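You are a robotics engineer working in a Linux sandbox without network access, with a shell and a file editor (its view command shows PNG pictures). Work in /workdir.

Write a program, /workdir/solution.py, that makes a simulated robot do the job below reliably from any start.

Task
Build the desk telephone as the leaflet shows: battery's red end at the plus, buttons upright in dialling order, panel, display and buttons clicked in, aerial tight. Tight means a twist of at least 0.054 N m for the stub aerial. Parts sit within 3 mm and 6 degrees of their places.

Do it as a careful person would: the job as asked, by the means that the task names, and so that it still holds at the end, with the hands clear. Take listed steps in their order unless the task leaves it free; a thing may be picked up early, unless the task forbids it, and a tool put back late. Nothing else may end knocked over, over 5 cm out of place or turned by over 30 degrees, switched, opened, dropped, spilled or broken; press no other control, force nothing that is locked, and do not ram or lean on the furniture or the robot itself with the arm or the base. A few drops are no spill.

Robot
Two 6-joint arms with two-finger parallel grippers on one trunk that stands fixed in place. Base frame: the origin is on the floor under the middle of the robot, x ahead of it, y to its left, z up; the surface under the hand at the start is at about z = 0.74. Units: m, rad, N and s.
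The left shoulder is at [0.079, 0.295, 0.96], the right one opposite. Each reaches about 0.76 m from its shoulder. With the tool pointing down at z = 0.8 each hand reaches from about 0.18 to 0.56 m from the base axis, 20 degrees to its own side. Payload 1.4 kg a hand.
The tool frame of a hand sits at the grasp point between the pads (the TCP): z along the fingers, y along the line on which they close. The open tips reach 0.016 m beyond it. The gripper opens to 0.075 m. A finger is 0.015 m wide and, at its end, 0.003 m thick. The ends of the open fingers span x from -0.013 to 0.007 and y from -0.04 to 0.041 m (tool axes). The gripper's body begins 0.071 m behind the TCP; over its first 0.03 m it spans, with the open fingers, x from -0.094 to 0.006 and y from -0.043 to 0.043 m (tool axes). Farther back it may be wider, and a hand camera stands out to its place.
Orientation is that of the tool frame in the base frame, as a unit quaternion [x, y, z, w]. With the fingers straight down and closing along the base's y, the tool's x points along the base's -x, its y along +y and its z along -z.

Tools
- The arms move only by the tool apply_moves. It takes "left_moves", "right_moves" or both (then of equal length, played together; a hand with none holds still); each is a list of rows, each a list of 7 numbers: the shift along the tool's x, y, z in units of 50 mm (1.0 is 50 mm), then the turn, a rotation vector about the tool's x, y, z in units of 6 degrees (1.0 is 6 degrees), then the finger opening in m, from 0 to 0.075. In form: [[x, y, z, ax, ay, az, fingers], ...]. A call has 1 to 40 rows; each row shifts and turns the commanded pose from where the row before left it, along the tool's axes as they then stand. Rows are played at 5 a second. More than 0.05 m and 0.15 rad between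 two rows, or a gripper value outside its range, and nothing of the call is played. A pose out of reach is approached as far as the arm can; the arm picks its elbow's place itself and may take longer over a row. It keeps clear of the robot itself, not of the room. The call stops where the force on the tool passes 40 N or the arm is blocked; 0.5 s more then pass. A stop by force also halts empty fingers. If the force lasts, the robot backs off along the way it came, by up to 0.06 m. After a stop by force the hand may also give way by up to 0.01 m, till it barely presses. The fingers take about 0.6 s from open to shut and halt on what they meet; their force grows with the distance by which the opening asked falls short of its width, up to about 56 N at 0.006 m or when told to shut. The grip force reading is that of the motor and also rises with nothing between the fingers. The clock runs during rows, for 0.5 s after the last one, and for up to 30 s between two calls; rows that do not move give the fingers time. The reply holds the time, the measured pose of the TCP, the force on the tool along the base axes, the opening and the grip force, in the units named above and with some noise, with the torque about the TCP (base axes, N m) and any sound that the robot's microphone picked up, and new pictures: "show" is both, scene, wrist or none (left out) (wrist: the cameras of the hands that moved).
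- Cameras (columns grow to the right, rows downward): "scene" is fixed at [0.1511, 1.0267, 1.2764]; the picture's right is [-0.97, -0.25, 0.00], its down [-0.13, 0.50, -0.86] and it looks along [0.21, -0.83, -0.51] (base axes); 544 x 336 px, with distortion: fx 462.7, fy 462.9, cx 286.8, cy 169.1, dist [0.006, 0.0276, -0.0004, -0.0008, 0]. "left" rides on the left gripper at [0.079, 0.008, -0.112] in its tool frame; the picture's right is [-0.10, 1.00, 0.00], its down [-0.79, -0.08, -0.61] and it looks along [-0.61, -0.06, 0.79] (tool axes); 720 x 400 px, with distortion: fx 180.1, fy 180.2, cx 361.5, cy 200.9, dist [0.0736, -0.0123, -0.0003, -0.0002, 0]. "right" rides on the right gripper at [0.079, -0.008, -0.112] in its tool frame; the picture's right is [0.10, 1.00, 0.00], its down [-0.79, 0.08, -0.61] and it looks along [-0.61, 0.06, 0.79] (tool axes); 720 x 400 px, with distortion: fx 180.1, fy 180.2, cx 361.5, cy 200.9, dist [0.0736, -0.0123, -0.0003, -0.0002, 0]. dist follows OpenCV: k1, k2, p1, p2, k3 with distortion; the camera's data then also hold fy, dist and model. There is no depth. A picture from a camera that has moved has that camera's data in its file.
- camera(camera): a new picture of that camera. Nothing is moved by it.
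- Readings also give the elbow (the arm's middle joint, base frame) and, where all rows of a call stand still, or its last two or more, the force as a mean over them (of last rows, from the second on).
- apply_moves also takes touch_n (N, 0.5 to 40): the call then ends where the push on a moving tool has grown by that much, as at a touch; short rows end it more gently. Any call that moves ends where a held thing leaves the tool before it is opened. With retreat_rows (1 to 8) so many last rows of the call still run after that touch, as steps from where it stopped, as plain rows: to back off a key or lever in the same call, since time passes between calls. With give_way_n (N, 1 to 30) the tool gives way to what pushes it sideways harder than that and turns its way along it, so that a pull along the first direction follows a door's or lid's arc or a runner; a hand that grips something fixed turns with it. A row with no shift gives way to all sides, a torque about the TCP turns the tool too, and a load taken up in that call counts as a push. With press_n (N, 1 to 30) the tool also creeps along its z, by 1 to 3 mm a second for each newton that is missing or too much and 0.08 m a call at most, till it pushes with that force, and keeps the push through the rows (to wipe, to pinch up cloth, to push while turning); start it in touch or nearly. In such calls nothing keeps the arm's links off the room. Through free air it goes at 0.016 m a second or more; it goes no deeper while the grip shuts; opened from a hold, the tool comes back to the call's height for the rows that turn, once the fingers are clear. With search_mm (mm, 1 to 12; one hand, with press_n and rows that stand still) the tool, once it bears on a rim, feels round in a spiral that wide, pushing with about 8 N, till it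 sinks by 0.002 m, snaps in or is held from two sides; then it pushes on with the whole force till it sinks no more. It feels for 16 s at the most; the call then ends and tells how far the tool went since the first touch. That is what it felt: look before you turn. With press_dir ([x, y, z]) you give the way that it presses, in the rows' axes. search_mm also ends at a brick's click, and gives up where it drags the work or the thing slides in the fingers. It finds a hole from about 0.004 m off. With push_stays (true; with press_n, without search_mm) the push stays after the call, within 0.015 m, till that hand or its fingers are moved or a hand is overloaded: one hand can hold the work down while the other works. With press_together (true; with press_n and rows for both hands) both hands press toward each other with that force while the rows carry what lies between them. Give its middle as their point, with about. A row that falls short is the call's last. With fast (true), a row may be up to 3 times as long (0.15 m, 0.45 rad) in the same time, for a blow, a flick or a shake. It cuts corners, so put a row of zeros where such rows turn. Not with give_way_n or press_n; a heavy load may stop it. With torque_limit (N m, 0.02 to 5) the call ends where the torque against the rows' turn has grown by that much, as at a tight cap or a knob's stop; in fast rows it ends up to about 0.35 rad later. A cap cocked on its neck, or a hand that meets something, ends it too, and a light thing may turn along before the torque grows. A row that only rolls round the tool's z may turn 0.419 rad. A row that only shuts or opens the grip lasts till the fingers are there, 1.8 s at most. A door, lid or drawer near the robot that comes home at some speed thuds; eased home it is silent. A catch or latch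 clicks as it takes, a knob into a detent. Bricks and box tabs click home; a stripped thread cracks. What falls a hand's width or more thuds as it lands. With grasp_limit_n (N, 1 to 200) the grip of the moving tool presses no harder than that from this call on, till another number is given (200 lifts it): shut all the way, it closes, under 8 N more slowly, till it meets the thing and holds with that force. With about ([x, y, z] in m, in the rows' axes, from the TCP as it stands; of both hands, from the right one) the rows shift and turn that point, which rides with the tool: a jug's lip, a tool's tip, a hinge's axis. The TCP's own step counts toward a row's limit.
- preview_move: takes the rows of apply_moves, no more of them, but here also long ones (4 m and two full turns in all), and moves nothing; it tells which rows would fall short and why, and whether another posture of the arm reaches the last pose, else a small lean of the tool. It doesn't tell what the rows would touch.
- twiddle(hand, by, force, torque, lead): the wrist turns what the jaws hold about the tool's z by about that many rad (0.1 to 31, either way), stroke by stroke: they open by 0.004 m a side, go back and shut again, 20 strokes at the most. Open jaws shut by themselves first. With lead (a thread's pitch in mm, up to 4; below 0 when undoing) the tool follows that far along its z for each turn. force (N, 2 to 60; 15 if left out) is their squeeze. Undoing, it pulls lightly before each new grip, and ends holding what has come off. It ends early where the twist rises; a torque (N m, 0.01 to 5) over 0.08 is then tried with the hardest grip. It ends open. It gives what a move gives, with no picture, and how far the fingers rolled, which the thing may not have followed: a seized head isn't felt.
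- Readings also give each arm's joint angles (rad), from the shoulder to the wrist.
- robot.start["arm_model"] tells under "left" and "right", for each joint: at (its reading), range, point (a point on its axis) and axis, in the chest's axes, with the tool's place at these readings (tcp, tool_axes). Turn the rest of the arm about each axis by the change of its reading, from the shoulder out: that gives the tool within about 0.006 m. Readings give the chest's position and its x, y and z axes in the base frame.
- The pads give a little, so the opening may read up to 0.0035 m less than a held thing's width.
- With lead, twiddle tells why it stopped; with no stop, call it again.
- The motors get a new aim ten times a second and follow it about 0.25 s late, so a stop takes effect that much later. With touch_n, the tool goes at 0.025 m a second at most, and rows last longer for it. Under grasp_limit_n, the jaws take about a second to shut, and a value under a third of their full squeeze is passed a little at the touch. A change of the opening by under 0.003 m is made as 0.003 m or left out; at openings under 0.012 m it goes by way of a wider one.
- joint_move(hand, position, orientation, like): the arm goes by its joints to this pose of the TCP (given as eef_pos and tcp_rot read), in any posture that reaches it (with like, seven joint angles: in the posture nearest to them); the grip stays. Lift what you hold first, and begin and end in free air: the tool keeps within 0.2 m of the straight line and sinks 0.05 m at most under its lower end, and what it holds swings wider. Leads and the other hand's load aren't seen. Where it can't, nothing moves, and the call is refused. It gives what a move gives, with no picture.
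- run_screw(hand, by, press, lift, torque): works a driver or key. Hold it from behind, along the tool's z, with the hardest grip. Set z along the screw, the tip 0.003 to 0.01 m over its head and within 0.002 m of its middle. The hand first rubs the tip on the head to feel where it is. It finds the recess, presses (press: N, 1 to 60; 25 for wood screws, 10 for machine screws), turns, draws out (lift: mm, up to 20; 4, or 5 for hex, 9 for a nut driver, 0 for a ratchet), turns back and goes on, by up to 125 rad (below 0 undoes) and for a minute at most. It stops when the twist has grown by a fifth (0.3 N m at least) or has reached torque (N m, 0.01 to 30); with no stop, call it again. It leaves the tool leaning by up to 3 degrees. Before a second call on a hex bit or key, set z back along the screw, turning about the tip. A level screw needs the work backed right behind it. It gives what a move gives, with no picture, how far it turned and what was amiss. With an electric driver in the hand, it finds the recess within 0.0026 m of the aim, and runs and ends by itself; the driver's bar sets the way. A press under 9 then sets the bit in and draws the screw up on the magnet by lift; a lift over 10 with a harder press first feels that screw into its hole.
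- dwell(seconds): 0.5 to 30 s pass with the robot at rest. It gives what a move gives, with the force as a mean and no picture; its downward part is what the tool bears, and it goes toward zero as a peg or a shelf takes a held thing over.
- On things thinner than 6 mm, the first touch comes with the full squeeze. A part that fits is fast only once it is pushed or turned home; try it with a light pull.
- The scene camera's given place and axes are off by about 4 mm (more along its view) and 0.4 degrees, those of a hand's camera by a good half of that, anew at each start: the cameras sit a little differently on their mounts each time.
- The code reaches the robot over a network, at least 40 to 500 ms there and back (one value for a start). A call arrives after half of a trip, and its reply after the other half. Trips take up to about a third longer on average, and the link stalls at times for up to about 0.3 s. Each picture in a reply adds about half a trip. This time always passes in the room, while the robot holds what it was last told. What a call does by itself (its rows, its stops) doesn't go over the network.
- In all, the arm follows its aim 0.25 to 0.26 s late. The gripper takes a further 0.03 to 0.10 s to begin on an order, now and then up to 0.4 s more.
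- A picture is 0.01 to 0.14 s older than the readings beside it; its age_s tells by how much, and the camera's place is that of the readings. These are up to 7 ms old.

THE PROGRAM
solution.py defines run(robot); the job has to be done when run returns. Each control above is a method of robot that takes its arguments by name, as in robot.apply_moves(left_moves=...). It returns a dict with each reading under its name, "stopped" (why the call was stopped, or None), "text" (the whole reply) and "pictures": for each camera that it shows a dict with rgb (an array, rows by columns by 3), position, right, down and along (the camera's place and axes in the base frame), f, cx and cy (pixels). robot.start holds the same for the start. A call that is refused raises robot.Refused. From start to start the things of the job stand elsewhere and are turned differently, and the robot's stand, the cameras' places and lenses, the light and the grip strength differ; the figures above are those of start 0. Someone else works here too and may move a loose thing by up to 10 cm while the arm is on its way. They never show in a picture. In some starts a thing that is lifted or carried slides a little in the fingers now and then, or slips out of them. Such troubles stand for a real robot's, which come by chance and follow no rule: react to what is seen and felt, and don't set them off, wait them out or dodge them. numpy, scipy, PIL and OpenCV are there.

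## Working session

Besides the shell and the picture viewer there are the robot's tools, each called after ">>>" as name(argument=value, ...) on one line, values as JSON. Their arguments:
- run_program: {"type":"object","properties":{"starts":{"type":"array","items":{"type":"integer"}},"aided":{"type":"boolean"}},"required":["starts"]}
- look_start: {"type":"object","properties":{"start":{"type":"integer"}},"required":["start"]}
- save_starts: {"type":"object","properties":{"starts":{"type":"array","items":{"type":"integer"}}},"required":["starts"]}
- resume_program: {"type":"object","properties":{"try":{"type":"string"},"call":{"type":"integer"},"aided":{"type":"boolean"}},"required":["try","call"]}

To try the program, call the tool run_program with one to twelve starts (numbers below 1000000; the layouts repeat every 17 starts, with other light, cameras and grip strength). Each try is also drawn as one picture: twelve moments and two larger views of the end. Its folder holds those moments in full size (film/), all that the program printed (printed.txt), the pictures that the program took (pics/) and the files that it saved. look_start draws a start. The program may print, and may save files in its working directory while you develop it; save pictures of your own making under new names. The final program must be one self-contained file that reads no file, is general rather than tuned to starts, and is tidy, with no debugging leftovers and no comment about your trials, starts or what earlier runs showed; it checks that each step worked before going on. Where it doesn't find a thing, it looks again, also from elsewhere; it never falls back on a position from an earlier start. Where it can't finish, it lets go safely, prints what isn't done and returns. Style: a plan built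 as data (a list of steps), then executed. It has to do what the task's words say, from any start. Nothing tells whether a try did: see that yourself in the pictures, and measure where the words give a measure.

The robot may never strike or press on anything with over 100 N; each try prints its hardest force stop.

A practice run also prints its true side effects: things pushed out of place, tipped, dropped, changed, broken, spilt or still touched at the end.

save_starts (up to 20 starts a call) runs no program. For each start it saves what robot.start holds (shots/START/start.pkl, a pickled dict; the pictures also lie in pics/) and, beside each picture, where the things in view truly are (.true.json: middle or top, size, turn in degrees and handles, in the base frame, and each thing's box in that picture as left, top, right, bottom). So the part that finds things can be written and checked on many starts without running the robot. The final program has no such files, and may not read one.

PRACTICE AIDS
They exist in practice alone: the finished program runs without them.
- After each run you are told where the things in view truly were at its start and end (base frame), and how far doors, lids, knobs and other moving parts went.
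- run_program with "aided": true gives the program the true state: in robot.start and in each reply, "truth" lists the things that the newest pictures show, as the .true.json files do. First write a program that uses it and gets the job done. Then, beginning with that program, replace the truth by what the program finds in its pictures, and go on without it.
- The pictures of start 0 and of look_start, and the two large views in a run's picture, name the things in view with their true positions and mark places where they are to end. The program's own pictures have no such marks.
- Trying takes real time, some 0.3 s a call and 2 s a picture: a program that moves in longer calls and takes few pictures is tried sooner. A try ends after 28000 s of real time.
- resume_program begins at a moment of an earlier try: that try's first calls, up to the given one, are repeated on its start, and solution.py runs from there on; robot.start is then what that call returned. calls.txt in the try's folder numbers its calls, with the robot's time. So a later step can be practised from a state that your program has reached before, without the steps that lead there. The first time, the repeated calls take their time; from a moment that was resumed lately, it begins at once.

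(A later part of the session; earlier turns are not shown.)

```bash
cd /workdir && md5sum solution.py runs/08[345]_start*/solution.py | awk '{print $1}' | sort | uniq -c && export OMP_NUM_THREADS=1 OPENBLAS_NUM_THREADS=1 && python dev/check.py 193:0.394,0.045,-136 194:0.434,-0.017,-143 195:0.438,-0.032,-178 196:0.404,0.004,-82 197:0.479,0.159,-179; grep -n -i -E "open\(|pickle|imread|imwrite|np\.load|truth|#D|trial|start [0-9]" solution.py; tail -n +1 runs/08[345]_start*/printed.txt | grep -v '^$' | cut -c1-200
```

```text
     18 10b4159ea18a1d8fdb564f83a8c11dcd
681:    def truth(self, read):
693:            read = read @ inverse(self.truth(read)[0]) @ T
1066:        return self.calibration.truth(self.read)[0]
1344:        trials = [Body(gripper(round(OPEN / MM)), shift(*guess * MM), spread(3, 0.25))
1346:        supports = [adjust(views, [trial], (4, 3, 2, 1.5, 1), believed={trial: np.eye(4)})[0][0] for trial in trials]
1347:        fingers = trials[np.argmax(supports)]
1389:        tool, doubt = arm.calibration.truth(read)
1407:            view.T = arm.calibration.truth(read)[0] @ arm.mount
1435:        trial, phone = copy.copy(view), marks.get(self.phone)
1436:        trial.blockers = [marks.get(body, body) for body in view.blockers]
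1441:        believed = {trial: expected, **{body: body.T for body in marks.values()}}
1444:        scores += sum(agreement([trial], body, shifts, 8)[0] for body in marks.values() if body is not phone)
1445:        trial.T = nudge(trial.T, -shifts[scores.argmax()])
1447:            change, gain, amount = snap([trial], phone, 7)
1453:        supports, amounts = adjust([trial], [*marks.values(), self.mat], (2, 2, 1.5, 1, 1), believed=believed)
1456:        view.T, view.sure = trial.T, trial.sure
1712:    def trials(self, kind, place, yaws, views):
1716:            trial = Part("", kind)
1717:            trial.T, trial.raised = flat_pose(*place, 0, yaw + turn) @ side @ shift(*-kind.shape.middle), side[2, 3]
1718:            yield trial
1729:        for trial in self.trials(kind, place, yaws, views) if views else ():
1730:            support = self.world.refit(trial, views, 22 if kind is BASE else 5)
1732:                (novel,), (amount,) = adjust(rests, [trial], (1,))
1734:            if sum(in_sight(view, trial, kind.paint[0][0]).mean() for view in views) > self.sightings:
1735:                sunk = -self.relief.over("exact", trial.T[None], kind.shape.bulk)[0]
1736:                fits.append((support * painted(trial, views) * (1 - 0.25 * ramp(sunk, 0.003, 0.008)), trial))
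1747:        fits = [(merit * likeness ** power, trial) for (merit, trial), (*_, likeness) in zip(fits, candidates)]
1749:        return [(share * merit, trial, self) for merit, trial in fits if merit > needed]
1796:    def trials(self, kind, place, yaws, views):
1799:        for trial in super().trials(kind, place, yaws, views):
1800:            tipped = self.perch(kind.shape, trial.T)
1801:            level = shift(*apply(tipped, kind.shape.middle) - trial.middle) @ trial.T
1804:                body = Body(kind.shape, self.perch(kind.shape, shift(*offset) @ trial.T))
2226:        for _, trial, finder in sorted(finds, key=lambda find: -find[0]):
2227:            if waiting and finder.possible(kind, trial.middle[None, :2])[0]:
2229:                part.kind, part.T, part.leeway = trial.kind, trial.T, trial.leeway
2230:                part.perched, part.raised = trial.perched, trial.raised
2405:    upright = np.r_[arm.T[2, :3], 0, 0, 0] * np.sqrt(arm.calibration.truth(arm.read)[1][2, 2])
==> runs/083_start182/printed.txt <==
Looking for the handset.
The telephone is built.
==> runs/083_start183/printed.txt <==
The telephone is built.
==> runs/083_start184/printed.txt <==
Trouble on the way to fit button #: the button # sits badly in the fingers.
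The telephone is built.
==> runs/083_start185/printed.txt <==
The telephone is built.
==> runs/083_start186/printed.txt <==
Trouble on the way to set the base in place: the base is not where it was.
Looking for the base.
Looking for the base.
The telephone is built.
==> runs/083_start198/printed.txt <==
The telephone is built.
==> runs/084_start187/printed.txt <==
Trouble on the way to fit button 1: the button 1 is not where it was.
Looking for the button 1.
Trouble on the way to screw the aerial tight: the left arm was held up: stopped in row 8 (left hand): the force on the tool passed its limit at 40 N (the readings are from after the stop); the command
The telephone is built.
==> runs/084_start188/printed.txt <==
Trouble on the way to set the base in place: the base is not where it was.
Looking for the base.
Trouble on the way to fit the board: the board sits badly in the fingers.
The telephone is built.
==> runs/084_start189/printed.txt <==
Looking for the button *.
The telephone is built.
==> runs/084_start190/printed.txt <==
Trouble on the way to fit the battery: the left arm was held up: stopped in row 11 (left hand): the held thing left the tool; the commanded pose is now the measured one.
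Looking for the battery.
Looking for the display.
Looking for the button #.
Trouble on the way to fit button *: the button * sits badly in the fingers.
Trouble on the way to fit button *: the button * sits badly in the fingers.
The telephone is built.
==> runs/084_start191/printed.txt <==
The telephone is built.
==> runs/084_start192/printed.txt <==
Trouble on the way to fit the panel: the left arm was held up: stopped in row 5 (left hand): the held thing left the tool; the commanded pose is now the measured one.
Looking for the panel.
Looking for the button 5.
The telephone is built.
==> runs/085_start193/printed.txt <==
Trouble on the way to set the base in place: the base is not where it was.
Looking for the base.
Looking for the button 8.
The telephone is built.
==> runs/085_start194/printed.txt <==
Trouble on the way to fit button call: the button call sits badly in the fingers.
Trouble on the way to fit button call: the button call sits badly in the fingers.
The telephone is built.
==> runs/085_start195/printed.txt <==
Looking for the display.
The telephone is built.
==> runs/085_start196/printed.txt <==
Trouble on the way to fit the display: the right arm can't reach there.
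Looking for the display.
Looking for the display.
Trouble on the way to fit button call: the button call sits badly in the fingers.
The telephone is built.
==> runs/085_start197/printed.txt <==
Looking for the button 1.
The telephone is built.
```

View /tmp/a.png

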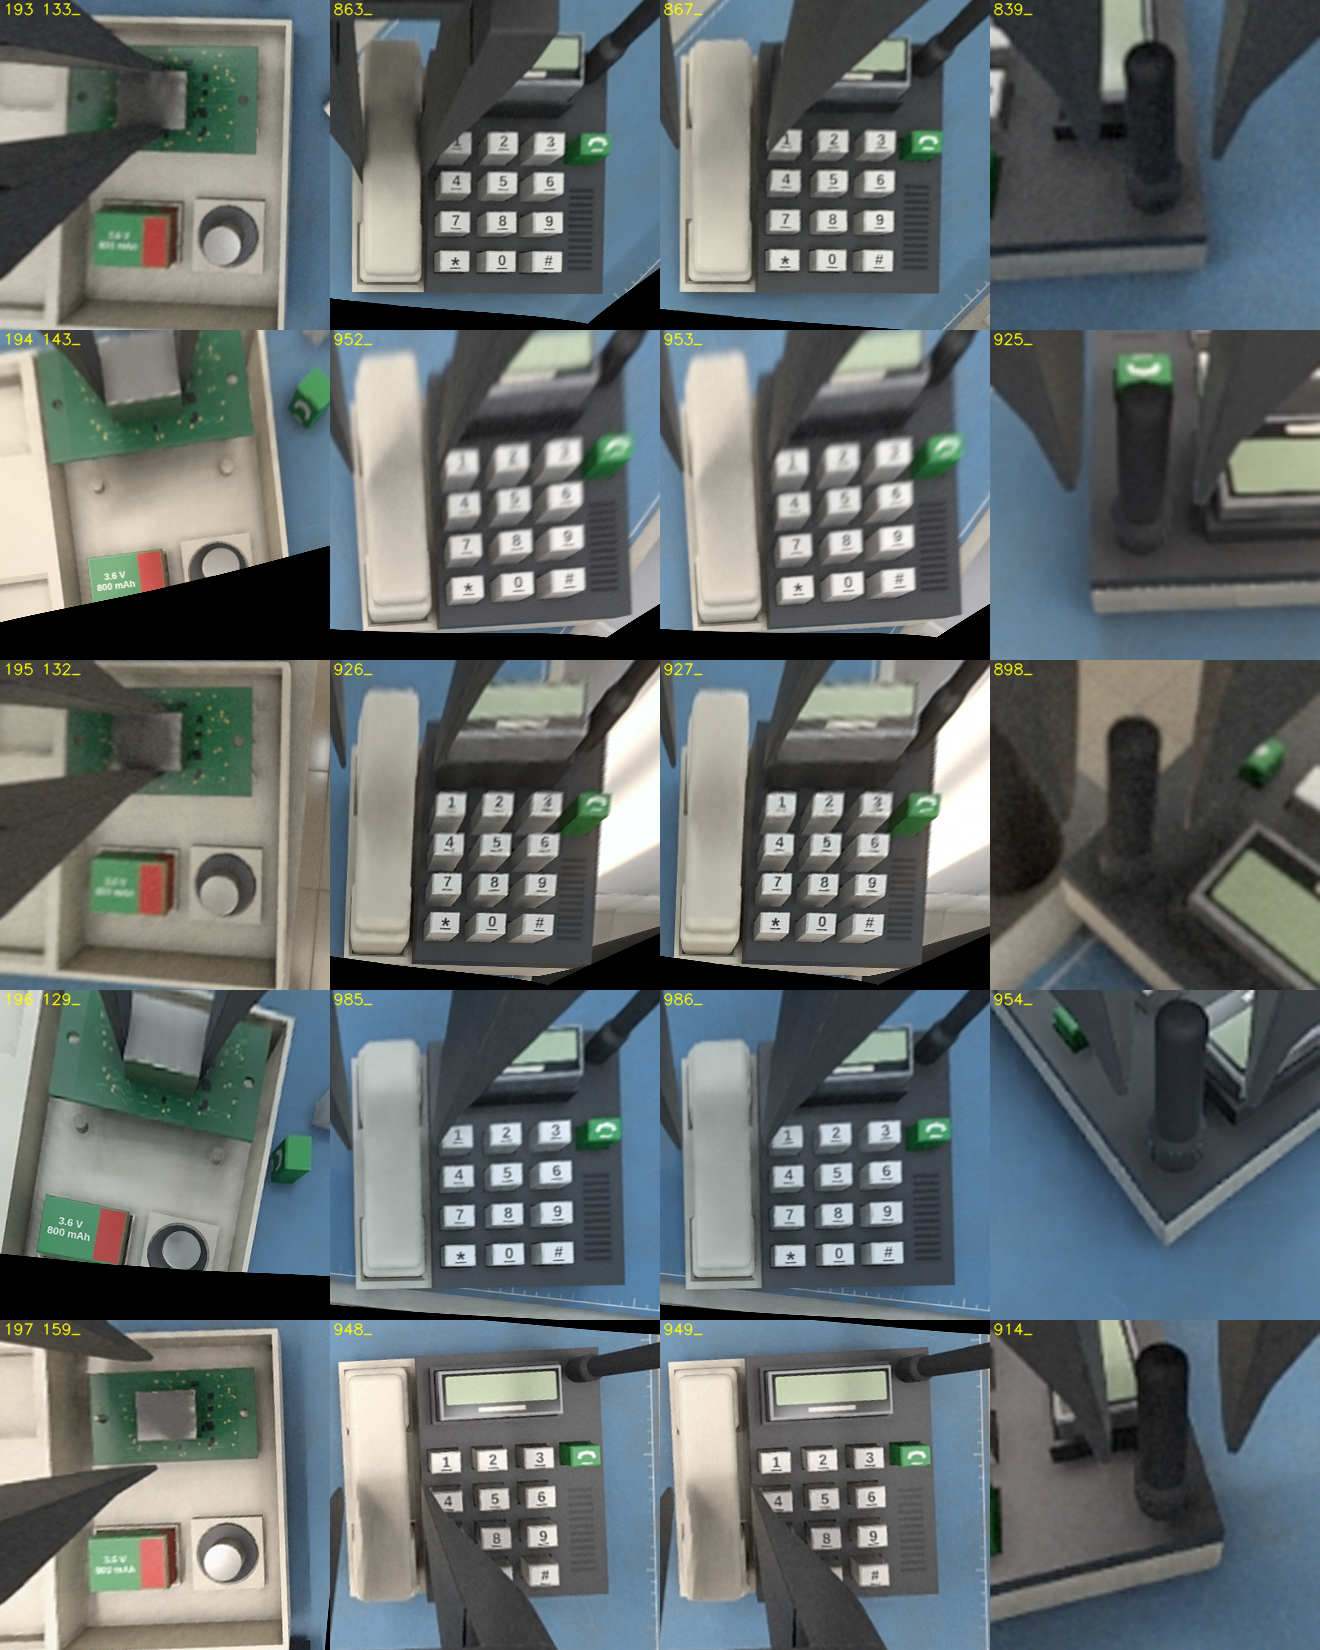

